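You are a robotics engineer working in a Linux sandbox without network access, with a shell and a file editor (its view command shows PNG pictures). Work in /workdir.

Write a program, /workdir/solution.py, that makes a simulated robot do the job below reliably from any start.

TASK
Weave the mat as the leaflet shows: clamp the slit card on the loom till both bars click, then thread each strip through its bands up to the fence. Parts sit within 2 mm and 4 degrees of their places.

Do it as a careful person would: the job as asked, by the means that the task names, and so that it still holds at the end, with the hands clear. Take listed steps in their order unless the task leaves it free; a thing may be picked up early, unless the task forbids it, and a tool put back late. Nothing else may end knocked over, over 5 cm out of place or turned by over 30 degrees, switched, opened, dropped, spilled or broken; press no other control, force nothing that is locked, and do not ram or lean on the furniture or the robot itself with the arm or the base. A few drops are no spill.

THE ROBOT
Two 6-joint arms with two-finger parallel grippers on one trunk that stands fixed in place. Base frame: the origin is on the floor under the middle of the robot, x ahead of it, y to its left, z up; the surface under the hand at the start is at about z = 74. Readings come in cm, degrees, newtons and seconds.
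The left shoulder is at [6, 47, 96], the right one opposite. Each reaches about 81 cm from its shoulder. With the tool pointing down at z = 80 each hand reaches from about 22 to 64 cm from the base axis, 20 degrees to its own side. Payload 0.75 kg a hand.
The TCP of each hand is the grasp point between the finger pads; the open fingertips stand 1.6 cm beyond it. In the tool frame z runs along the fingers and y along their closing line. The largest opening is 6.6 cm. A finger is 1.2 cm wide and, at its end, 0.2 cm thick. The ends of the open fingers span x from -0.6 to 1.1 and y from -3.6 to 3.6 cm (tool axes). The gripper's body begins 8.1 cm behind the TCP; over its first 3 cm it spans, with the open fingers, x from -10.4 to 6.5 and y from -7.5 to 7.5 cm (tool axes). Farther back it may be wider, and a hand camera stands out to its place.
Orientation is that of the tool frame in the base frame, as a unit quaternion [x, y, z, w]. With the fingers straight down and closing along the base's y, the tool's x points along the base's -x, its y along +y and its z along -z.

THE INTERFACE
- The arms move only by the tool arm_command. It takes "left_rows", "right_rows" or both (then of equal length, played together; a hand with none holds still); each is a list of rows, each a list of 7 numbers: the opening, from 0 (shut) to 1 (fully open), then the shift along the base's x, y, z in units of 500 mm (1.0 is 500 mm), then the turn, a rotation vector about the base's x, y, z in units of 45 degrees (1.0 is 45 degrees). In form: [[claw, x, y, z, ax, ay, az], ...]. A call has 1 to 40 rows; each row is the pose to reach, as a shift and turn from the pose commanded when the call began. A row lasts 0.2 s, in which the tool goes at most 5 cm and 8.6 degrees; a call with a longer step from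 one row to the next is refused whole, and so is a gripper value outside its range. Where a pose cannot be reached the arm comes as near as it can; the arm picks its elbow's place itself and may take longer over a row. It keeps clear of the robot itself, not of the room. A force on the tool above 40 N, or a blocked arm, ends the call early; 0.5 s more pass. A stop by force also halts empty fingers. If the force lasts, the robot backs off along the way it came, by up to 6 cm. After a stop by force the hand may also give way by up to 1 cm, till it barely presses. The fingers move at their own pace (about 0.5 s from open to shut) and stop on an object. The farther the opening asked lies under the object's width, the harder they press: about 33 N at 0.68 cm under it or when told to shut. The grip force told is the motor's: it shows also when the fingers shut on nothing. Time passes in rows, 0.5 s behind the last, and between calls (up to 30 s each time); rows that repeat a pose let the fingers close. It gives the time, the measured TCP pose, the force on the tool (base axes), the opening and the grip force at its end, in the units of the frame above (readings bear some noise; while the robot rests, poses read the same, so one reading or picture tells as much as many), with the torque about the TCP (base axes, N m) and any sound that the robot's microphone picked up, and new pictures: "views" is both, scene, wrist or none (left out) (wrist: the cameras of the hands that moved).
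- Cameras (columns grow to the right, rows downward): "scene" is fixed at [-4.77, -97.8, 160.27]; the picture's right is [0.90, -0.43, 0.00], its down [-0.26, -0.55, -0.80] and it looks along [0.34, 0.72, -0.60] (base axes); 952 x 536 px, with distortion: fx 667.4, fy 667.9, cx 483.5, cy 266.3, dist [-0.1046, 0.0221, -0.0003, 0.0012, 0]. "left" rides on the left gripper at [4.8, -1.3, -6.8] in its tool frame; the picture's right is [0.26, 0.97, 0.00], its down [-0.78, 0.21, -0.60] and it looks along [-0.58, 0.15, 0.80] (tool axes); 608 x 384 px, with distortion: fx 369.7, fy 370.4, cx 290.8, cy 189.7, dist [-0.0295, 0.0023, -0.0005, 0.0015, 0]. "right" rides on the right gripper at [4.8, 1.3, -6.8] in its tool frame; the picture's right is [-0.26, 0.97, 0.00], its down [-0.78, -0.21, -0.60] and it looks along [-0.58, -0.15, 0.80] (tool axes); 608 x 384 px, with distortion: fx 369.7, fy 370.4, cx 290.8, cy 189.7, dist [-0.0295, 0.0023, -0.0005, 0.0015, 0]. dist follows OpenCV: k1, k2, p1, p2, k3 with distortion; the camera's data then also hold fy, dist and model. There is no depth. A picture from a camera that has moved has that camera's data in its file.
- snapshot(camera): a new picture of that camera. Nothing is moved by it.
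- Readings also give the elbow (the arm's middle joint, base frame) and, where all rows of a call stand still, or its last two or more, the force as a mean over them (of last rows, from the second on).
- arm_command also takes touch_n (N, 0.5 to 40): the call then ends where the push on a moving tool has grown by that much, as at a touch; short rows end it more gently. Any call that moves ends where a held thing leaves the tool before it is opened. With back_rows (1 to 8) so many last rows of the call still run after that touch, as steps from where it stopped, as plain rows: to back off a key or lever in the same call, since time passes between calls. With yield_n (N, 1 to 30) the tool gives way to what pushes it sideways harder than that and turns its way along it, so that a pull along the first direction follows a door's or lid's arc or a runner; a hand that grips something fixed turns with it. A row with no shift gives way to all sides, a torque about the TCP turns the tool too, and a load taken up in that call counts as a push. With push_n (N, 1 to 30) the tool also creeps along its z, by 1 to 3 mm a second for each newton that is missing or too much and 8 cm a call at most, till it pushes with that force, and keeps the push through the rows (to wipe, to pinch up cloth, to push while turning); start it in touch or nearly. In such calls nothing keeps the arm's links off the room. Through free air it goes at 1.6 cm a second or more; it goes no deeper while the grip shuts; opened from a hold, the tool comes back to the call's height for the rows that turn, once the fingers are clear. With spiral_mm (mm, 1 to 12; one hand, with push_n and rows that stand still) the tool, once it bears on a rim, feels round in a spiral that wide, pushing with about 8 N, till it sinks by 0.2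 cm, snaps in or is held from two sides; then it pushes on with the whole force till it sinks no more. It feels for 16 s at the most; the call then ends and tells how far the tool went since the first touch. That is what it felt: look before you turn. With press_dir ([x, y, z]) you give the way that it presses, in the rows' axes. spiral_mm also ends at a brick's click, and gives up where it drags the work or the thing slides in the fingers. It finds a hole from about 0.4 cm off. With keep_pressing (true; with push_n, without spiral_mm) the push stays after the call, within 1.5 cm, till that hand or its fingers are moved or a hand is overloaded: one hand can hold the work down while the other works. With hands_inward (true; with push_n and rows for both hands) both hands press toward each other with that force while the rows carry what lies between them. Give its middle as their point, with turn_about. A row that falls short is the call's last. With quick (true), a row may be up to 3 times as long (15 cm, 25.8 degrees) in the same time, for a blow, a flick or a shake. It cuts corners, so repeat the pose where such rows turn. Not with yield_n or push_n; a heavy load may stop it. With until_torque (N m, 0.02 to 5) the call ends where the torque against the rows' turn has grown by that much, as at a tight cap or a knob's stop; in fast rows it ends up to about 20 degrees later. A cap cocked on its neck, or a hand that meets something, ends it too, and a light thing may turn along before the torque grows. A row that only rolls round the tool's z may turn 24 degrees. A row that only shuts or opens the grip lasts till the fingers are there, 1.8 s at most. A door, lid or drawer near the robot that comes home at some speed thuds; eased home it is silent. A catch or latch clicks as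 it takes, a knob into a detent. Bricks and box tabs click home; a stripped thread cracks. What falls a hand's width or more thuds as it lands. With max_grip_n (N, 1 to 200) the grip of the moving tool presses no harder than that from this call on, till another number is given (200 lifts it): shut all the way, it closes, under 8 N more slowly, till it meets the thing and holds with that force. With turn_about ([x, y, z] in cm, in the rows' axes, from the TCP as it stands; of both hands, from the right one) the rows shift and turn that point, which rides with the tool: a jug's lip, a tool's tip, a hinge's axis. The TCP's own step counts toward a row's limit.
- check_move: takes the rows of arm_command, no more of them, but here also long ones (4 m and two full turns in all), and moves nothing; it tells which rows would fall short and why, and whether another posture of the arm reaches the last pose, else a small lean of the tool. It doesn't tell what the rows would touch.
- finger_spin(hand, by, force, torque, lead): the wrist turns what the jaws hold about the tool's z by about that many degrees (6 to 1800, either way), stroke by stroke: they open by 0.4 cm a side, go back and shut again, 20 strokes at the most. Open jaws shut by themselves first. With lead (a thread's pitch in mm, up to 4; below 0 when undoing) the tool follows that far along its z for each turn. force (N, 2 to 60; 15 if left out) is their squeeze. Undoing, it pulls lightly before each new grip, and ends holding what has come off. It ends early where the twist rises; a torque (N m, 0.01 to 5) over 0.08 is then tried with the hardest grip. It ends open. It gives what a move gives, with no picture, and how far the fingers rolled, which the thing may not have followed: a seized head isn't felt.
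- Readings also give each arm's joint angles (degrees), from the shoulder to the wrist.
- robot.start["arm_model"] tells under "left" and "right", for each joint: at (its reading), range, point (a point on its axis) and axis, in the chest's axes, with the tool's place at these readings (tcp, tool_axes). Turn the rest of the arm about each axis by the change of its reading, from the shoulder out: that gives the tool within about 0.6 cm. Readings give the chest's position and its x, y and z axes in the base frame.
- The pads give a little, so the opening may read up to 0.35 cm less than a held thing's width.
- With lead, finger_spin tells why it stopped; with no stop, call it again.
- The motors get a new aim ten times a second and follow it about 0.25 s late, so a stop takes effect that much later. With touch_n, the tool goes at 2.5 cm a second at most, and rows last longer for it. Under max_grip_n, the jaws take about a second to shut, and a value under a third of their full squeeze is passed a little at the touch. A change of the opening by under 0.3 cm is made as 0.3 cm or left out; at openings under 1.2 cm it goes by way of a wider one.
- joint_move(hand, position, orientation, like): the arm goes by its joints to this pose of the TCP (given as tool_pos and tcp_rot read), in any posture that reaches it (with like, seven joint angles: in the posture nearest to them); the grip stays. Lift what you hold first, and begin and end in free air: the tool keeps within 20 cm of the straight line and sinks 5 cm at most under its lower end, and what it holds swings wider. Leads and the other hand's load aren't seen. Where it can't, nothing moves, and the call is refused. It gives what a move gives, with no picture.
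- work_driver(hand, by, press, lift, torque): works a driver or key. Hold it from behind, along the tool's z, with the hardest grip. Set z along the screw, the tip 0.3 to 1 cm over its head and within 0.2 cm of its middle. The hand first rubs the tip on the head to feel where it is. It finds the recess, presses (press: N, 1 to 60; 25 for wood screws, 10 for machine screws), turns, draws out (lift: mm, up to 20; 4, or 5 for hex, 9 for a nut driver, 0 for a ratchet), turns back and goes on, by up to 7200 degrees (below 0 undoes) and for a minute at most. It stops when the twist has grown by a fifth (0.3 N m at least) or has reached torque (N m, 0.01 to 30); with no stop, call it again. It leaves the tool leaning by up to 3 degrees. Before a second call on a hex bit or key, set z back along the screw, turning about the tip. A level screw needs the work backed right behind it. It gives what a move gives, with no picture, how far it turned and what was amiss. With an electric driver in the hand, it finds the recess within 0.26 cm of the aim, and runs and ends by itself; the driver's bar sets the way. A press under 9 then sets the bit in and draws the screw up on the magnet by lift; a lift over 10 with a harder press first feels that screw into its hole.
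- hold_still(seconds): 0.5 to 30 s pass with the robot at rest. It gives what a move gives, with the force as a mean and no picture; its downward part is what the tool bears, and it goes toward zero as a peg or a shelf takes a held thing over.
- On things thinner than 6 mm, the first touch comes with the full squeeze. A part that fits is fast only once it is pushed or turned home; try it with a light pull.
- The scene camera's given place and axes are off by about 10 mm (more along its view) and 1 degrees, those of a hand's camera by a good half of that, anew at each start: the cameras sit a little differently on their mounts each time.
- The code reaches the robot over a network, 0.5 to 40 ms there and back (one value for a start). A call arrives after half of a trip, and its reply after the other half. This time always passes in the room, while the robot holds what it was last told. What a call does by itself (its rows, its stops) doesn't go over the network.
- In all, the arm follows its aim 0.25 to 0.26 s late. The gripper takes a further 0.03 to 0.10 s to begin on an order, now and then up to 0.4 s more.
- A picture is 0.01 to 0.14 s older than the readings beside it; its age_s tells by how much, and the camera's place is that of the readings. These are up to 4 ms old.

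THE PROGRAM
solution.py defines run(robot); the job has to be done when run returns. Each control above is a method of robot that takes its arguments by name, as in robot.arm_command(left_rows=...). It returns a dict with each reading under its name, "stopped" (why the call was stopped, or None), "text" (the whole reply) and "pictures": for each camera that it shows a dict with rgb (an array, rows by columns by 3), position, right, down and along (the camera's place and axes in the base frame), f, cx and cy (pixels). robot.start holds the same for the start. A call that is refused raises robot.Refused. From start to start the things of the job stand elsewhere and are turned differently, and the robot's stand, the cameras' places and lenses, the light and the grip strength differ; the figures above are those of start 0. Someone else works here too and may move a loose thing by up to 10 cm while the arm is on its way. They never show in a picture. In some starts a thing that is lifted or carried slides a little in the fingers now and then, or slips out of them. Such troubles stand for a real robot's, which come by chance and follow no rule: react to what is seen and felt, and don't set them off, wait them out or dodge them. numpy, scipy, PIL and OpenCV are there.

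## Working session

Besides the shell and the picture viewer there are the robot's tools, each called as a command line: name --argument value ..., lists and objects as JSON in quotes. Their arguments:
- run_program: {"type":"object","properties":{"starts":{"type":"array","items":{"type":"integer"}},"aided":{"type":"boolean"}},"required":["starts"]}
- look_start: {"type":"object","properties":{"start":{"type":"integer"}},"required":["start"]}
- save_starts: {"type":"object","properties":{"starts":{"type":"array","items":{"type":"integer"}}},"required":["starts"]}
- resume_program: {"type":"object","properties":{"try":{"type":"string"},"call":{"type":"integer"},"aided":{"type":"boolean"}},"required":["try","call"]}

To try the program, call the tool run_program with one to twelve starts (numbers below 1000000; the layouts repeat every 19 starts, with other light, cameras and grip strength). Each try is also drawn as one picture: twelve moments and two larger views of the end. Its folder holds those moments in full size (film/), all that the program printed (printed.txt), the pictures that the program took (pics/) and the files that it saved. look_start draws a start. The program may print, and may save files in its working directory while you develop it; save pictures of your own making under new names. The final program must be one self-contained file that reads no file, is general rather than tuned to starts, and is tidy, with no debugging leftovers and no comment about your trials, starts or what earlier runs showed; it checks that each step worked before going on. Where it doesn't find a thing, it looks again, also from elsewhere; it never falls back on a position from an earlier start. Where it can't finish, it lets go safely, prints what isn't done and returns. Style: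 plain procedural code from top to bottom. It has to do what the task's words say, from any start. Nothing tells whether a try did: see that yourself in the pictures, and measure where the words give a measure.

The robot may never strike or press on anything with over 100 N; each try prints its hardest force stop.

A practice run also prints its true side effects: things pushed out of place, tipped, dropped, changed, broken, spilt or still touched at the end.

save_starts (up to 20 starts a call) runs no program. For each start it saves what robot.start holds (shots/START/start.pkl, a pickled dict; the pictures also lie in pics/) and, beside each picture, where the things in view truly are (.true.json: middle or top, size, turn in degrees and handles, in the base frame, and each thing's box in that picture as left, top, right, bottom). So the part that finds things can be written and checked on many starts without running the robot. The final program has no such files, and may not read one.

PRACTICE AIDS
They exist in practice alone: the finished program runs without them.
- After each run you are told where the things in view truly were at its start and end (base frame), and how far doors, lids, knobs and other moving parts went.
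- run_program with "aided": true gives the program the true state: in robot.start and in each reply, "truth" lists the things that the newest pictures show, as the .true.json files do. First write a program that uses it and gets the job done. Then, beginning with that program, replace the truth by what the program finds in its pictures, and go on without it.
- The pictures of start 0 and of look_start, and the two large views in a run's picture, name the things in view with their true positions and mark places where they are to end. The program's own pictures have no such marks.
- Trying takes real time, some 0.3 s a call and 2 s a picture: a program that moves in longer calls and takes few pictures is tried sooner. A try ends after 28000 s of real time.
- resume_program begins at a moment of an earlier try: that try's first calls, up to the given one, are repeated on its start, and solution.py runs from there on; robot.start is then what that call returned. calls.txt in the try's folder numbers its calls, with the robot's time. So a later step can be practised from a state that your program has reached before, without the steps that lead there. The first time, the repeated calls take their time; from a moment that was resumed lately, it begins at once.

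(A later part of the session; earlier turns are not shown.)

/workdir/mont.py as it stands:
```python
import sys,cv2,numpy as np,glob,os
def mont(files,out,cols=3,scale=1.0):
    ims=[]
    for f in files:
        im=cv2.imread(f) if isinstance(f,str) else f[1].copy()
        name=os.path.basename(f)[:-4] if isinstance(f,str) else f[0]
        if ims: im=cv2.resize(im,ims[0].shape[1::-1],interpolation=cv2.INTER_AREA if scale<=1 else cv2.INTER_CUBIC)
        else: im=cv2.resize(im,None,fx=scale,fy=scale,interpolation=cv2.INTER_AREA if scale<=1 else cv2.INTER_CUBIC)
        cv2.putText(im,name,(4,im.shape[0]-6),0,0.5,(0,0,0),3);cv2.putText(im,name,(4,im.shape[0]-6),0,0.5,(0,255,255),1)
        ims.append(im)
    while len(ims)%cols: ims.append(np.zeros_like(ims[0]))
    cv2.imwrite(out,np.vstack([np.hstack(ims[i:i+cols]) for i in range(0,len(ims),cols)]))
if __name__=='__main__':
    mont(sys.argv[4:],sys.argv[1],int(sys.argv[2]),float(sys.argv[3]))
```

```bash
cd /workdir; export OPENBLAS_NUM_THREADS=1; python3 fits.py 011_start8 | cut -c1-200
```

```text
0 #0 left camera left:0.98/904
1 #2 right camera right:0.99/919
2 #4 left camera loom:0.96/866
3 #6 left camera loom:0.73/1562
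4 #8 left camera left:0.89/632 loom:0.93/2299
5 #10 left camera left:0.84/770! loom:0.82/1359
6 #12 left camera left:0.83/532! loom:0.89/1851
7 #14 left camera left:0.74/675! loom:0.90/1235
8 #17 right camera right:0.89/816 loom:0.68/1477
9 #19 right camera right:0.90/457 loom:0.92/1631
10 #21 right camera right:0.87/832 loom:0.75/1583
11 #23 right camera right:0.95/483 loom:0.93/1729
12 #25 right camera loom:0.87/731 red1:1.00/480 red2:1.00/444 blue1:0.86/229 blue2:1.00/507 yellow1:1.00/459 yellow2:1.00/320
13 #27 right camera loom:0.24/145! bar1:1.00/275
14 #29 right camera loom:1.00/90!
15 #31 left camera loom:0.97/207 card:0.86/1910
16 #33 left camera loom:0.50/163 bar2:1.00/220
17 #35 left camera card:0.96/2358
18 #37 left camera card:0.98/646
19 #44 left camera card:0.97/397
20 #46 left camera card:0.94/388
21 #48 right camera loom:0.68/1022 card:0.93/2664
22 #50 right camera loom:0.12/680! loom:0.09/668! card:0.68/2053
23 #52 right camera loom:0.27/861! loom:0.28/859! card:0.86/2458
24 #55 right camera loom:0.24/679! loom:0.35/749! card:0.94/2578
25 #57 right camera loom:0.37/769! loom:0.37/769! card:0.93/2361
26 #69 left camera loom:0.84/1263
27 #71 left camera card:0.94/2225
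28 #73 left camera card:0.99/587
29 #79 left camera card:0.97/398
30 #81 left camera card:0.94/388
31 #84 right camera loom:0.35/790! loom:0.35/790! card:0.92/2396
32 #86 right camera loom:0.22/780! loom:0.22/774! card:0.73/2530
33 #88 right camera loom:0.19/845! loom:0.19/845! card:0.92/2288
34 #90 right camera loom:0.38/882! loom:0.38/886! card:0.93/2239
35 #92 right camera loom:0.23/994! loom:0.27/1052! card:0.94/2447
36 #104 left camera loom:0.76/1593
37 #106 left camera card:0.95/2445
38 #108 left camera card:0.94/609
39 #115 left camera card:0.97/398
40 #117 left camera card:0.97/398
41 #120 right camera loom:0.23/883! loom:0.47/850! card:0.68/2567
42 #123 right camera loom:0.56/1148 card:0.96/2539
43 #125 right camera loom:0.12/763! loom:0.42/785! card:0.79/2181
44 #127 right camera loom:0.67/987 card:0.99/2254
45 #129 right camera loom:0.68/1144 card:0.97/2131
46 #134 right camera loom:0.66/1128 card:0.98/2142
47 #141 right camera loom:0.74/1470 card:0.98/2071
48 #146 right camera loom:0.48/1507! loom:0.48/1507! card:0.96/2340
49 #149 right camera loom:0.91/1404 card:0.97/2185
50 #151 left camera bar2:1.00/401
51 #153 left camera bar2:0.64/356
52 #163 left camera bar2:1.00/140
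53 #165 left camera loom:1.00/127 card:0.79/751 bar2:0.80/130
54 #167 right camera loom:0.45/1097! loom:0.45/1092! card:0.97/2130 bar2:0.89/204
55 #169 right camera loom:0.84/1341 card:0.92/1682 bar2:0.88/299
56 #171 right camera loom:0.46/1061! loom:0.46/1063! card:0.96/2054 bar2:1.00/241
57 #173 right camera loom:0.87/1567 card:0.92/1627 bar2:0.82/292
58 #180 right camera loom:0.93/1542 card:0.95/1786 bar2:0.73/287
59 #184 right camera loom:0.94/1544 card:0.94/1773 bar2:0.77/292
60 #191 right camera loom:0.94/1598 card:0.95/1769 bar2:0.75/290
61 #196 right camera loom:0.35/1311! loom:0.34/1308! card:0.94/2400 bar2:0.95/506
62 #199 right camera loom:0.98/966 card:0.75/1668 bar2:1.00/419
63 #203 left camera loom:0.88/779 card:0.97/478 bar2:1.00/451
64 #215 right camera bar1:1.00/606
65 #217 right camera bar1:1.00/234
66 #226 right camera bar1:0.63/225
67 #229 right camera loom:0.97/220 card:0.59/834 bar1:0.59/244
68 #232 left camera loom:0.84/715 card:0.96/1664 bar1:0.95/170
69 #235 left camera loom:0.69/421 card:0.90/1054 bar2:0.69/45! bar1:0.94/183
70 #242 left camera loom:0.60/367 card:0.88/1038 bar2:0.51/38! bar1:0.84/182
71 #245 left camera loom:0.61/319 card:0.91/1044 bar2:0.51/38! bar1:0.91/189
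72 #252 left camera loom:0.56/248 card:0.91/1180 bar2:0.61/42! bar1:0.91/184
73 #259 left camera loom:0.95/1075 card:0.94/1404 bar1:0.95/368
74 #262 left camera loom:0.73/80! card:0.72/913 bar1:0.69/191
75 #276 right camera red1:1.00/639
76 #279 right camera red1:0.98/406
77 #287 right camera red1:0.64/370
78 #289 right camera red1:0.62/362
79 #291 left camera loom:0.81/903 card:0.91/1062 bar2:0.67/25! bar1:0.98/323 red1:0.97/329
80 #311 left camera loom:0.74/747 card:0.91/1916 bar2:1.00/164 bar1:0.88/276 red1:0.85/313
81 #321 left camera loom:0.76/820 card:0.75/1907 bar2:0.93/166 bar1:0.88/276 red1:0.94/342
82 #324 right camera loom:0.48/1246! card:0.64/711 bar2:1.00/48! bar1:1.00/73!
83 #332 left camera loom:0.95/792 card:0.82/1784 bar1:0.91/431 red1:0.97/524
84 #334 left camera loom:0.81/820 card:0.88/2072 bar2:1.00/308 bar1:0.93/498 red1:0.84/419
85 #336 right camera red2:0.97/699
86 #339 right camera red2:0.96/604
87 #347 right camera red2:1.00/517
88 #349 right camera red2:0.90/482
89 #351 left camera loom:0.82/890 card:0.91/1448 bar2:0.97/122 bar1:0.96/346 red1:0.90/340 red2:0.75/265
90 #370 left camera loom:0.44/707! loom:0.46/582! card:0.86/2411 bar2:0.89/253 red1:1.00/141 red2:0.65/298
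91 #372 left camera loom:0.74/740 card:0.89/2435 bar2:0.73/243 red1:1.00/209 red2:0.92/261
92 #381 left camera loom:0.39/649! card:0.89/2531 bar2:0.69/244 red1:1.00/204 red2:0.91/307
93 #384 right camera loom:0.44/1128! card:0.11/777! bar2:0.92/79! bar1:1.00/111! red1:1.00/173
94 #393 left camera loom:0.58/962 card:0.90/2847 bar2:0.63/82! bar1:1.00/60! red1:0.95/414 red2:0.91/360
95 #395 left camera loom:0.66/1064 card:0.90/2651 bar2:1.00/142 bar1:0.89/241 red1:0.96/330 red2:0.96/345
96 #398 right camera 
97 #400 right camera blue1:0.77/416
98 #402 right camera 
99 #404 right camera loom:0.35/657! card:0.66/307 bar1:1.00/8! red1:0.86/97! red2:0.56/36! blue1:0.97/303
100 #406 right camera 
101 #408 right camera loom:0.27/284! card:0.92/700 bar2:1.00/3! red1:1.00/24! red2:0.87/103! blue1:0.73/296
102 #410 right camera blue1:0.95/639
103 #412 right camera blue1:0.61/266
104 #421 right camera blue1:0.55/412
105 #423 right camera blue1:0.65/376
106 #425 left camera loom:0.85/723 card:0.85/889 bar2:0.80/116! bar1:0.94/259 red1:0.90/193 red2:0.92/112! blue1:0.95/269
107 #434 right camera blue1:0.85/464
108 #436 left camera loom:0.84/758 card:0.81/917 bar2:0.60/40! bar1:1.00/305 red1:0.86/214 red2:0.76/112! blue1:0.91/258
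109 #458 left camera loom:0.67/1020 card:0.83/2401 bar2:0.86/219 bar1:0.95/247 red1:0.97/471 red2:0.86/240 blue1:0.86/219
110 #465 left camera loom:0.72/1113 card:0.83/2298 bar2:0.96/225 bar1:0.89/428 red1:0.96/397 red2:0.90/241 blue1:0.98/292
111 #468 right camera loom:0.58/1340 card:0.72/752 bar2:0.92/110! bar1:1.00/107! red1:0.89/139 red2:0.87/132
112 #477 left camera loom:0.87/1015 card:0.85/2551 bar2:0.88/103! bar1:0.95/320 red1:1.00/480 red2:0.80/251 blue1:0.90/349
113 #479 left camera loom:0.77/632 card:0.86/2342 bar1:0.93/311 red1:0.95/346 red2:0.71/219 blue1:0.95/430
114 #481 right camera blue2:0.94/659
115 #484 right camera blue2:0.54/285
116 #494 right camera blue2:0.96/493
117 #496 right camera blue2:0.88/500
118 #498 left camera loom:0.86/1094 card:0.86/1301 bar2:1.00/195 bar1:0.87/115! red1:0.84/142 red2:0.93/233 blue1:0.91/192 blue2:1.00/332
119 #518 left camera loom:0.48/662! loom:0.54/650! card:0.86/2568 bar2:0.94/270 bar1:0.06/9! red1:0.98/215 red2:0.88/306 blue1:0.91/240 blue2:0.84/273
120 #520 left camera loom:0.39/762! loom:0.36/724! card:0.85/2603 bar2:0.85/277 bar1:0.78/120 red1:1.00/274 red2:1.00/283 blue1:0.98/227 blue2:0.87/421
121 #522 left camera loom:0.38/785! loom:0.43/796! card:0.84/2600 bar2:0.85/282 red1:0.97/223 red2:0.99/382 blue1:1.00/213 blue2:0.96/383
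122 #524 left camera loom:0.65/737 card:0.82/2273 bar2:0.90/261 red1:1.00/140 red2:0.96/261 blue1:1.00/210 blue2:0.92/420
123 #529 left camera loom:0.54/720 card:0.82/2129 bar2:0.86/256 red1:0.93/132 red2:0.96/249 blue1:0.95/200 blue2:0.96/424
124 #532 right camera loom:0.82/1232 card:0.80/599 red1:0.89/96! red2:0.95/140 blue1:0.95/197
125 #541 left camera loom:0.95/1143 card:0.89/2619 bar2:0.96/258 bar1:0.83/125 red1:0.98/376 red2:0.99/394 blue1:1.00/403 blue2:0.99/491
126 #543 left camera loom:0.46/984! loom:0.52/1013! card:0.88/2450 bar2:0.84/196 bar1:0.98/245 red1:0.89/310 red2:0.92/288 blue1:0.91/256 blue2:0.96/384
127 #545 left camera loom:0.92/1157 card:0.84/2731 bar2:1.00/214 bar1:0.42/10! red1:1.00/186 red2:0.92/383 blue1:0.98/348 blue2:0.92/456
128 #547 right camera yellow1:0.97/709
129 #549 right camera yellow1:0.96/224
130 #557 right camera yellow1:0.96/537
131 #559 right camera yellow1:0.90/511
132 #561 left camera loom:0.69/650 card:0.84/1346 bar2:0.86/72! bar1:0.90/367 red1:0.91/252 red2:0.79/221 blue1:0.81/296 blue2:0.81/219 yellow1:0.86/290
133 #582 left camera loom:0.56/774 card:0.79/2410 bar2:0.94/228 bar1:0.85/293 red1:0.69/228 red2:0.88/247 blue1:0.93/363 blue2:0.81/291 yellow1:0.93/292
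134 #587 left camera loom:0.58/800 card:0.80/2456 bar2:0.93/230 bar1:0.85/294 red1:0.74/249 red2:0.79/240 blue1:0.92/343 blue2:0.84/295 yellow1:0.99/356
135 #590 right camera loom:0.67/1315 card:0.58/804 bar2:0.92/99! bar1:1.00/117! red1:0.85/117! red2:0.93/102! blue1:1.00/193 blue2:0.63/100!
136 #598 left camera loom:0.70/725 card:0.81/2900 bar2:0.87/129 bar1:0.83/257 red1:0.97/474 red2:0.86/254 blue1:0.95/348 blue2:0.93/310 yellow1:0.98/425
137 #600 left camera loom:0.70/633 card:0.81/2225 bar1:0.84/280 red1:0.95/424 red2:0.97/210 blue1:0.92/332 blue2:1.00/96! yellow1:0.94/391
138 #602 right camera yellow2:0.78/597
139 #604 right camera yellow2:1.00/115! yellow2:1.00/115!
140 #611 left camera loom:0.46/424! loom:0.50/423! card:0.77/1694 bar2:0.91/222 bar1:0.98/179 red1:0.97/241 red2:0.97/216 blue1:0.97/200 blue2:0.97/257 yellow1:0.87/235
141 #613 left camera loom:0.74/851
142 #616 right camera yellow2:1.00/442
143 #619 right camera yellow2:1.00/91! yellow2:1.00/91!
144 #626 left camera loom:0.60/387 card:0.78/1891 bar2:0.95/215 bar1:1.00/180 red1:0.97/232 red2:0.97/203 blue1:1.00/193 blue2:0.97/248 yellow1:0.81/213
145 #629 right camera yellow2:0.99/650
146 #631 right camera yellow2:1.00/76! yellow2:1.00/69!
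147 #639 left camera loom:0.86/1206 card:0.87/2142 bar2:0.92/457 bar1:0.93/234 red1:0.97/303 red2:0.98/270 blue1:0.98/250 blue2:0.99/300 yellow1:0.87/329
148 #641 right camera yellow2:1.00/1058
149 #643 right camera yellow2:1.00/92! yellow2:1.00/92!
150 #650 left camera loom:0.61/702 card:0.78/1924 bar2:0.95/233 bar1:0.95/184 red1:0.96/244 red2:0.96/201 blue1:0.94/192 blue2:0.97/260 yellow1:0.78/234
151 #652 right camera yellow2:0.99/599
152 #654 right camera yellow2:1.00/92! yellow2:1.00/92!
153 #660 left camera loom:0.75/887 card:0.88/2117 bar2:0.81/174 bar1:0.92/181 red1:0.99/240 red2:0.93/254 blue1:0.97/208 blue2:0.88/360 yellow1:0.86/273
154 #663 right camera yellow2:1.00/705
155 #666 right camera yellow2:1.00/91! yellow2:1.00/90!
```

```bash
cd /workdir; export OPENBLAS_NUM_THREADS=1; python3 fits.py 011_start8 "[22,23,48,61,120,139]" 2 1.5
```

```text
(no output)
```

View /workdir/my/a.png

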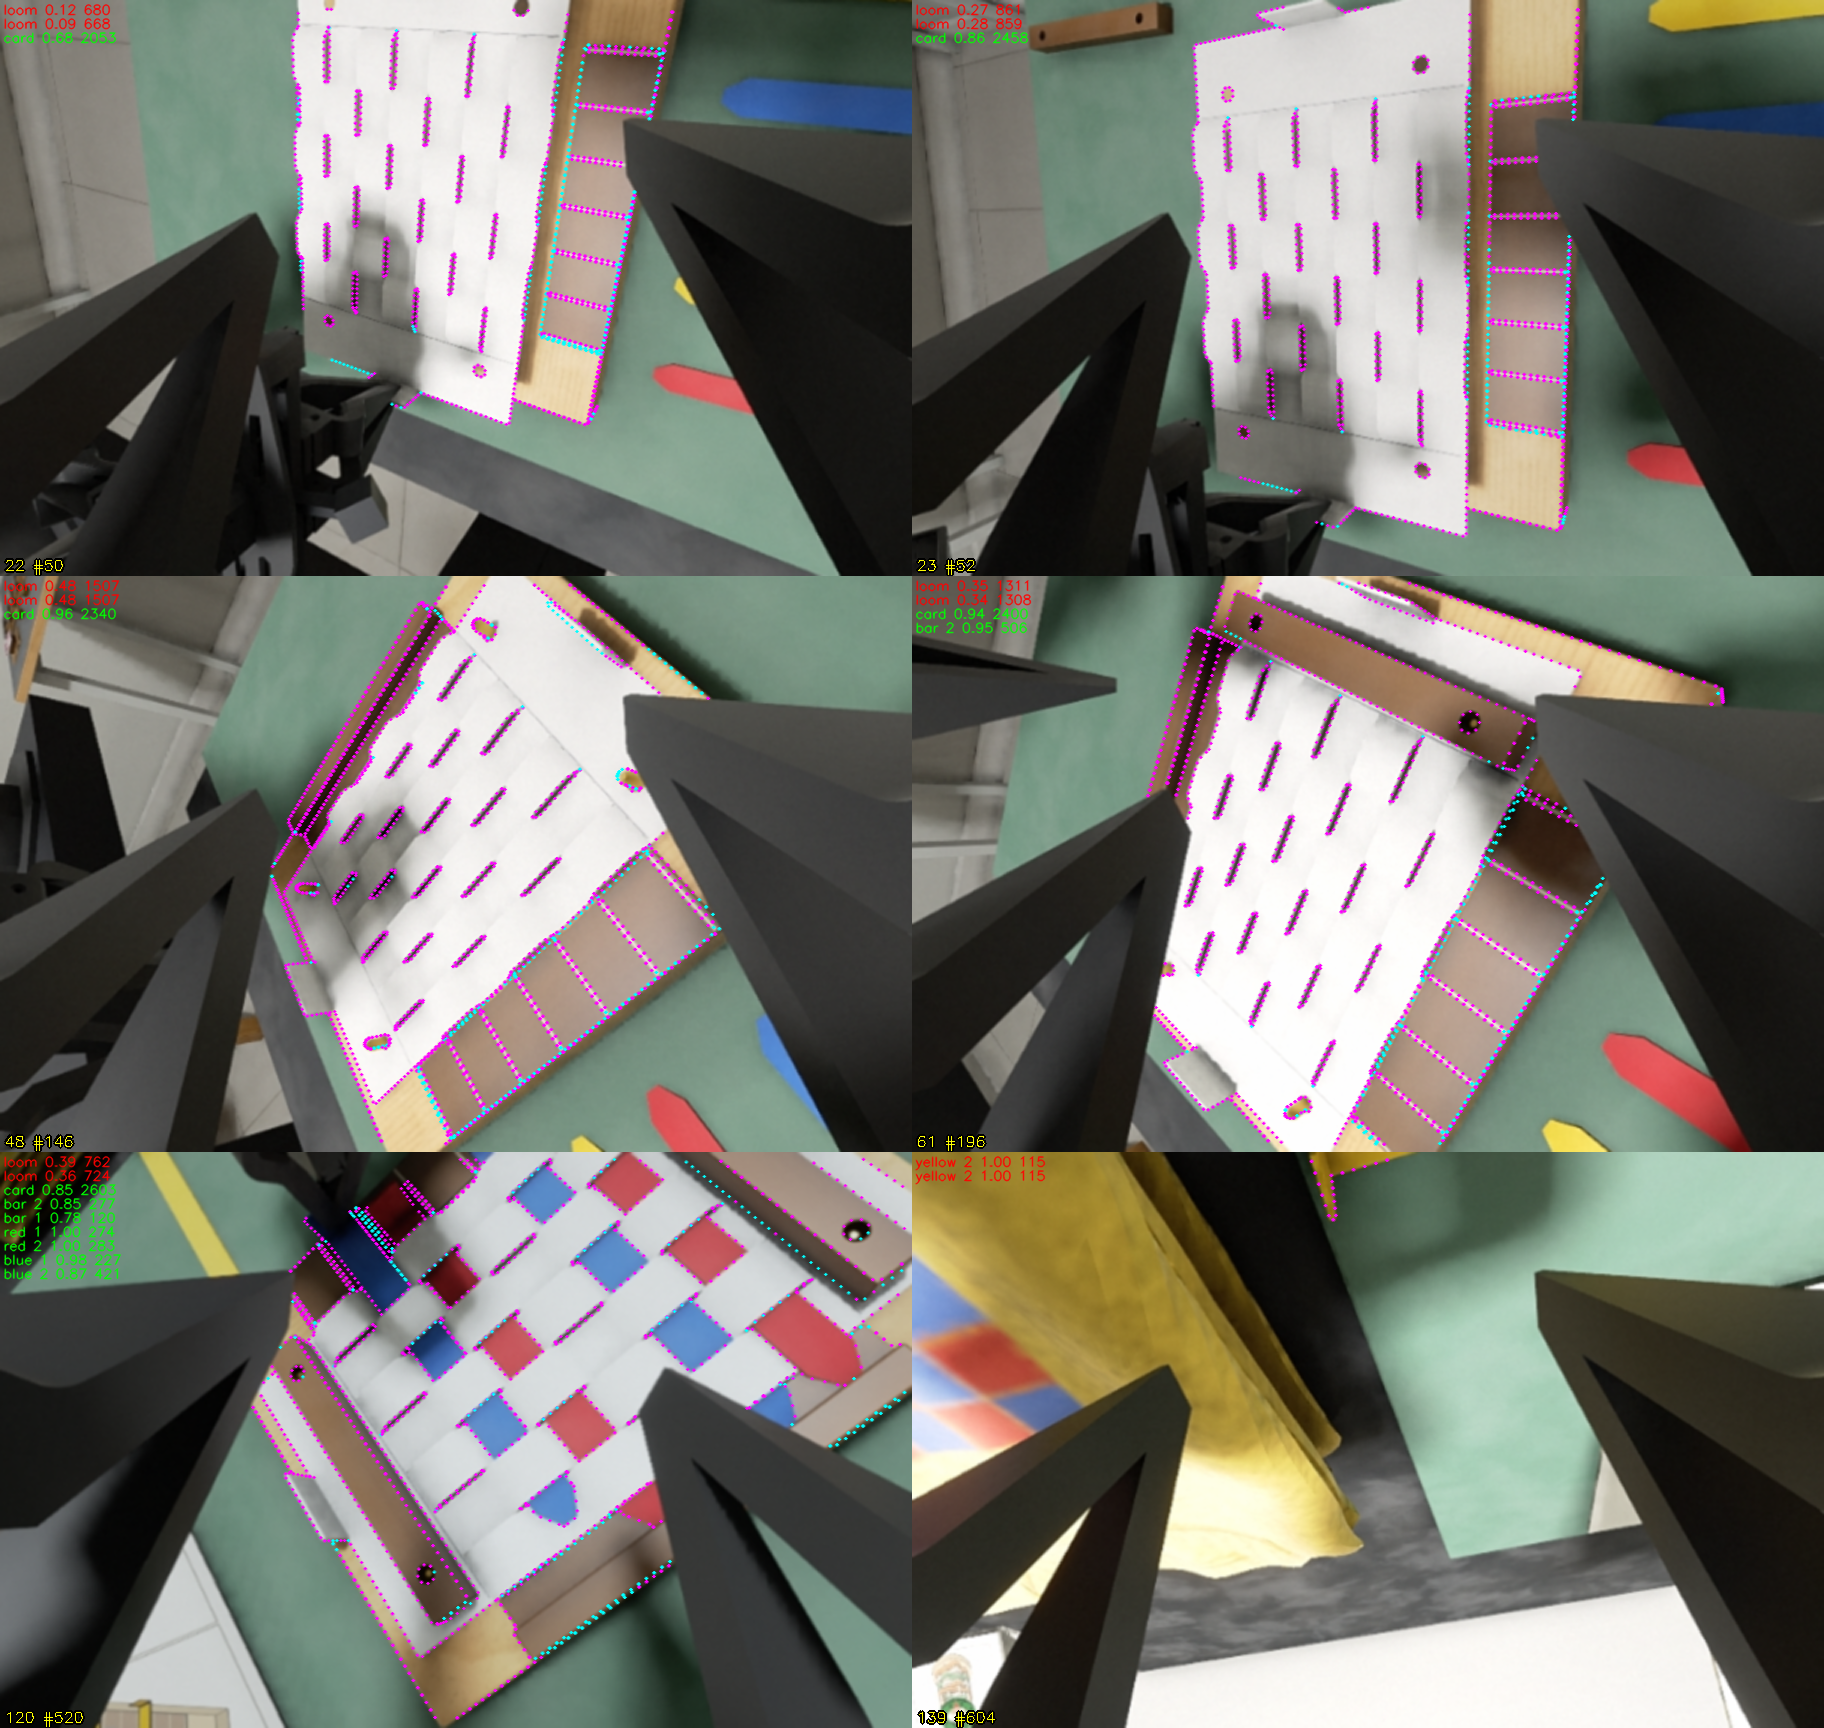

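```bash
cd /workdir; export OPENBLAS_NUM_THREADS=1; python3 fits.py 011_start8 "[51,66,77,103,104,115,93,96]" 2 1.4
```

```text
(no output)
```

View /workdir/my/a.png

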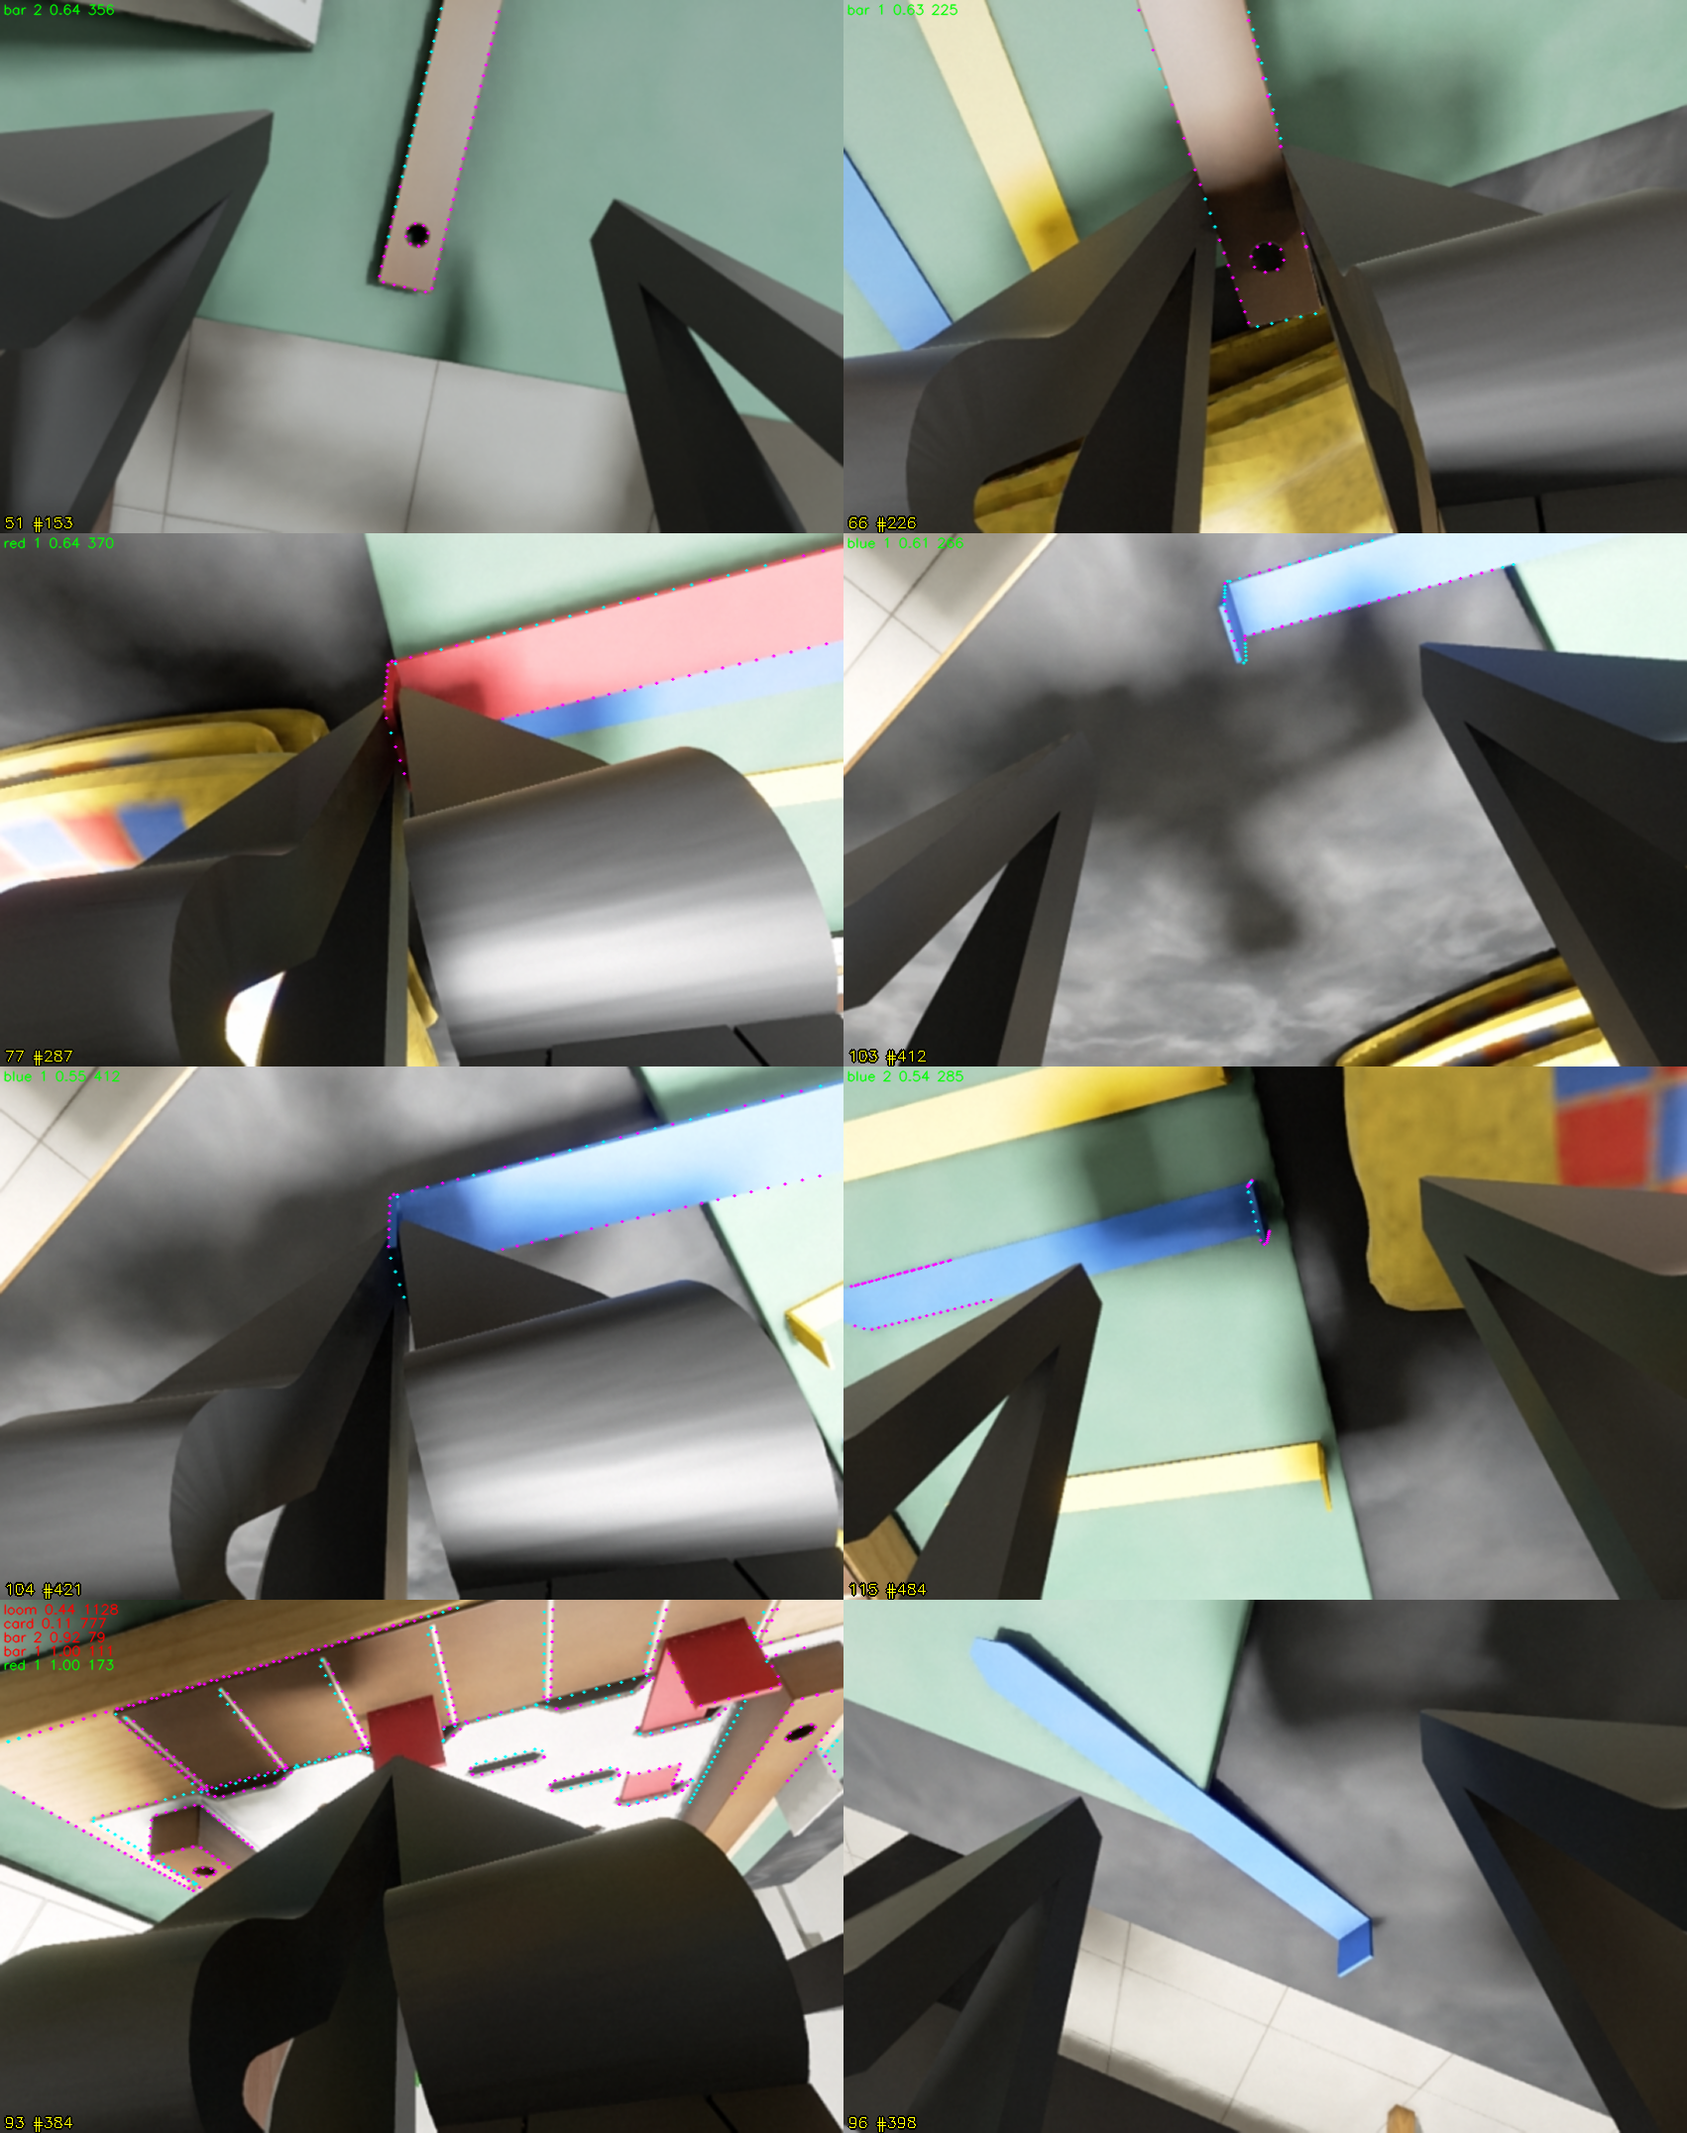

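```bash
cd /workdir; export OPENBLAS_NUM_THREADS=1; cat t3.py; cat t7.py; cat t6.py; python3 fits.py 011_start4 | cut -c1-150 | sed -n '25,75p'; grep -v "settle\|look" runs/011_start4/said.txt | sed -n 30,100p | cut -c1-160
```

```text
from lib import *
rng=np.random.default_rng(1); out=[]
for run,last in(('009_start8',170),('009_start4',154),('010_start17',170),('010_start7',170),('009_start2',155),('008_start1',145)):
    for e in pics(run)[9:]:
        if e['n']>last or not e['fits']: continue
        v=view_of(e)
        for f in e['fits']:
            n=f['name']
            if f['due']<200: continue
            m=measure(v,n,2); out.append((run,e['n'],n,0,m['share'],m['length'],m['due'],f['share']))
            T=POSE[n]; d=rng.uniform(1.2,4)*rng.choice([-1,1]); POSE[n]=T@(shift(0,d) if rng.random()<.6 else shift(*unit(rng.normal(size=2))*d)); m=measure(v,n,2); POSE[n]=T
            out.append((run,e['n'],n,1,m['share'],m['length'],m['due'],d))
pickle.dump(out,open('dev/t3.pkl','wb'))
for k in('loom','card','bar','red','blue','yellow'):
    for dec in(0,1):
        s=np.array([o[4] for o in out if o[2].startswith(k) and o[3]==dec and o[6]>150]); print(k,dec,len(s),np.percentile(s,[0,2,5,10,25,50,75,90,95,98,100]))
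import lib
from lib import *
from fits import drawn
lib.say=lambda *a:0
ims=[]
m0=lib.measure
for run,k,n in eval(sys.argv[1]):
    e=[e for e in pics(run) if e['n']==k][0]; v=view_of(e); true=where(n)
    for m in [m for m in MODEL if kind(m)==kind(n)]: del MODEL[m]; POSE[m]=shift(-500,0,90); PARENT[m]=None
    F=[]
    def mm(view,name,tries): f=m0(view,name,tries); F.append((f,where(name))); return f
    lib.measure=mm; ok=search(v,n)
    best=max(F,key=lambda f:merit(f[0]))[0]
    im=drawn(dict(e,fits=[dict(best,name=n,seen=ok)]),1.)
    M=shape_of(n); o=M['a'][:M['first'][1]]
    for i,(f,T) in enumerate(F[::4]):
        p=project(v,apply(inv(where(v['camera']))@T,o)).astype(np.int32); cv2.polylines(im,[p],True,(0,0,255) if T[2,3]<76 else (255,0,0),1); cv2.putText(im,str(i),tuple(p[0].tolist()),0,.5,(255,255,255))
    ims.append(('%s %d'%(run,k),im))
mont(ims,"my/a.png",3,.9)
import lib
from lib import *
lib.say=lambda *a:0
rng=np.random.default_rng(int(sys.argv[1])); out=[]; t0=time.time()
runs=[('009_start8',170),('009_start4',154),('010_start17',170),('010_start7',170),('009_start2',155),('008_start1',100),('009_start5',70),('010_start12',60)]
for run,last in runs[int(sys.argv[1])::2]:
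    for e in pics(run)[7:]:
        if e['n']>last or not e['fits'] or e['camera'].startswith('scene'): continue
        v=view_of(e); h=e['camera'].split()[0]
        if where(h+' camera')[2,3]<89 or held_by('left') or held_by('right'): continue
        names=[n for n in MODEL if n not in HANDS+('board','loom')]
        for n in [x for x in names if x=='card' or x.endswith('1')]:
            v=view_of(e); same=[m for m in names if kind(m)==kind(n)]; true={m:where(m) for m in same}
            vis={m:share_in_sight(h,where(h),some_points(m,where(m)),spheres(OTHER[h],JOINTS[OTHER[h]])) for m in same}
            for m in same: del MODEL[m]; POSE[m]=shift(0,0,0); PARENT[m]=None
            DEBUG['scores']=[]; t=time.time(); ok=search(v,n); t=time.time()-t
            f=[f for x in DEBUG['log'] for f in x.get('fits',[])]
            err=None
            if ok:
                c=[show(inv(T@turn('z',a))@where(n)) for T in true.values() for a in((0,np.pi) if kind(n)=='bar' else (0,))]; err=min(c,key=lambda d:np.linalg.norm(d[:3])+abs(d[5])/50)
            good=ok and np.linalg.norm(err[:3])<1 and abs(err[5])<5
            out.append((run,e['n'],n,max(vis.values()),ok,good,t,err,f[0]['share'] if ok else 0,f[0]['length'] if ok else 0,DEBUG['scores'][:]))
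            if (ok and not good) or (not ok and max(vis.values())>.6): print(run,e['n'],n,'vis %.2f'%max(vis.values()),err,np.round(out[-1][8:10],2),np.array(DEBUG['scores']),flush=True)
pickle.dump(out,open('dev/t6_%s.pkl'%sys.argv[1],'wb'))
print(len(out),sum(o[5] for o in out),np.mean([o[6] for o in out]),time.time()-t0)
24 #63 right camera loom:0.49/957! card:0.78/2262
25 #69 right camera loom:0.51/966 card:0.75/2230
26 #76 right camera loom:0.60/1124 card:0.81/2164
27 #82 right camera loom:0.64/766 card:0.85/2068
28 #84 right camera bar1:1.00/284
29 #86 right camera bar1:0.68/365
30 #94 right camera bar1:0.76/215
31 #96 right camera loom:0.67/382 card:0.71/618 bar1:0.76/217
32 #99 left camera loom:0.80/843 card:0.93/2136 bar1:0.83/173
33 #102 left camera loom:0.81/1004 card:0.77/1516 bar1:1.00/44! bar1:1.00/49!
34 #105 left camera loom:0.60/814 card:0.93/2020 bar1:0.97/190
35 #112 left camera loom:0.61/852 card:0.92/1980 bar1:0.98/195
36 #118 left camera loom:0.61/873 card:0.93/1989 bar1:0.98/198
37 #125 left camera loom:0.61/875 card:0.91/1988 bar1:0.89/183
38 #127 right camera loom:0.68/445 card:0.81/633 bar1:0.67/247
39 #129 left camera loom:0.95/1434 card:0.83/1373 bar1:1.00/185
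40 #131 left camera loom:0.67/669 card:0.71/1707 bar1:0.96/145
41 #138 left camera loom:0.60/562 card:0.71/1816 bar1:0.98/149
42 #140 left camera loom:0.60/543 card:0.71/1816 bar1:1.00/146
43 #147 left camera loom:0.57/525 card:0.71/1801 bar1:1.00/150
44 #149 right camera loom:0.74/375 card:0.79/638 bar1:0.75/249
45 #152 left camera loom:0.76/822 card:0.68/1642 bar1:1.00/43! bar1:1.00/43!
46 #154 left camera loom:0.51/755 card:0.93/2270 bar1:0.98/251
47 #156 left camera loom:0.77/325 card:0.78/1404 bar1:0.77/33! bar1:0.18/0!
48 #158 left camera loom:0.58/570 card:0.92/2019 bar1:0.84/203
49 #165 left camera loom:0.53/456 card:0.91/2008 bar1:0.84/178
50 #168 left camera loom:0.53/431 card:0.92/2017 bar1:0.97/180
51 #175 left camera loom:0.54/457 card:0.92/2035 bar1:0.84/180
52 #177 right camera loom:0.68/444 card:0.85/828 bar1:0.78/278
53 #180 left camera loom:0.79/830 card:0.65/1190 bar1:0.91/40! bar1:0.91/40!
54 #183 left camera loom:0.58/969 card:0.93/2260 bar1:0.96/216
55 #186 left camera loom:0.82/844 card:0.93/1249 bar1:1.00/42! bar1:0.16/0!
56 #189 left camera loom:0.59/872 card:0.92/2111 bar1:0.97/221
57 #194 left camera loom:0.52/741 card:0.91/2047 bar1:0.66/166
58 #197 left camera loom:0.68/759 card:0.91/2067 bar1:0.66/172
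59 #204 left camera loom:0.52/745 card:0.92/2066 bar1:0.94/197
60 #215 right camera loom:0.56/1236 card:0.86/1784
61 #217 right camera 
62 #219 right camera loom:0.92/1253 card:0.74/1242
63 #221 right camera loom:0.88/1546 card:0.80/1635
64 #223 left camera 
65 #225 right camera loom:0.05/387!
66 #227 left camera loom:0.35/91! card:0.67/127
67 #229 right camera loom:0.28/766! card:0.71/341
68 #231 right camera loom:0.93/347 card:0.86/1150
69 #233 left camera 
70 #235 right camera loom:0.11/467! card:0.91/173
71 #237 left camera 
72 #239 right camera 
73 #241 left camera loom:0.92/369 card:0.95/548
74 #243 right camera 
 204.5 #75 [-0.0, -0.2, 0.45] [0.4, -1.1, 4.0]
 204.5 #76 on pegs? card [-0.02, -0.2, 0.49, -0.95, -0.2, -0.09]
 209.9 #79 make way left
 222.9 #82 on pegs? card [0.06, -0.04, 0.1, 0.82, 0.12, 0.0]
 222.9 #82 JOB bar 1 on the far pegs
 232.6 #84 found bar 1 [66.44, -27.27, 74.89, 0.0, -0.01, -176.65] 1.0 284.11
 232.6 #84 on pegs? bar 1 [6.88, -21.09, -3.09, 0.02, 1.03, -176.84]
 232.6 #84 pick bar 1 right 4.76 [0.0, 2.88, 1.9, 116.4, -116.4, 20.53] 8.0
 247.3 #94 in hand [0.06, 0.15, -0.41, 0.44, 0.1, 0.81] 1.48
 247.3 #94 low [8.67, -0.0, 0.59, -18.82, 0.0, 179.01]
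 290.3 #119 [0.12, 0.0, 1.42] [-6.0, -4.1, 2.3]
 291.2 #120 [0.14, -0.01, 1.15] [-2.8, -1.5, 1.9]
 292.1 #121 [0.21, 0.01, 1.05] [1.4, 1.0, 3.8]
 293.0 #122 [0.23, 0.01, 1.06] [2.5, 1.8, 4.4]
 293.9 #123 [0.28, 0.04, 1.02] [0.6, -0.4, 6.6]
 294.9 #124 [0.29, 0.04, 1.02] [0.2, -1.6, 6.9]
 294.9 #125 on pegs? bar 1 [0.29, 0.0, 0.96, -19.47, 1.28, 178.38]
 314.9 #141 [0.16, -0.02, 1.38] [-2.0, -0.6, 1.2]
 315.9 #142 [0.29, 0.04, 1.31] [-1.4, -0.8, 0.7]
 316.8 #143 [0.21, -0.02, 1.19] [6.6, 3.8, -2.4]
 317.9 #144 [0.07, -0.1, 1.01] [-10.6, -5.9, 0.9]
 318.8 #145 [0.12, 0.07, 1.07] [-0.9, -1.6, 5.1]
 319.7 #146 [0.15, 0.09, 1.07] [2.7, 1.3, 10.5]
 319.7 #147 on pegs? bar 1 [0.14, 0.05, 1.06, -19.2, 0.04, 178.84]
 361.5 #169 [0.1, 0.02, 1.36] [-3.9, -1.3, 1.9]
 362.4 #170 [0.06, -0.01, 1.12] [-2.4, -1.2, 3.0]
 363.3 #171 [0.08, -0.0, 1.1] [-7.5, -3.7, 4.1]
 364.2 #172 [0.08, 0.01, 1.11] [-14.0, -9.2, 3.8]
 365.2 #173 [0.1, 0.02, 1.1] [2.8, -0.8, 10.6]
 366.1 #174 [0.1, 0.02, 1.12] [-3.5, -2.8, 9.5]
 366.1 #175 on pegs? bar 1 [0.09, 0.0, 1.11, -18.96, 0.71, 178.74]
 416.2 #198 [-0.03, -0.09, 1.24] [-5.8, -3.3, 1.1]
 417.1 #199 [0.07, 0.01, 1.27] [-2.7, -1.8, 2.4]
 418.0 #200 [0.12, 0.03, 1.15] [1.7, 1.3, 1.4]
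 418.9 #201 [0.02, 0.01, 0.89] [0.3, -0.2, 2.7]
 419.9 #202 [0.04, 0.01, 0.89] [-8.2, -5.8, 4.4]
 420.8 #203 [0.07, 0.0, 0.86] [-4.6, -3.8, 6.6]
 420.8 #204 on pegs? bar 1 [0.05, -0.03, 0.88, 19.24, -0.98, -178.51]
 422.7 #205 TROUBLE the bar 1 does not go onto the pegs
 422.7 #205 CLEAR no way to set the bar 1 down
 520.8 #247 TROUBLE the bar 1 is not to be found
 605.4 #285 TROUBLE the bar 1 is not to be found
 696.6 #323 TROUBLE the bar 1 is not to be found
 792.1 #362 TROUBLE the bar 1 is not to be found
 849.0 #385 make way right
 895.8 #404 TROUBLE the bar 1 is not to be found
```

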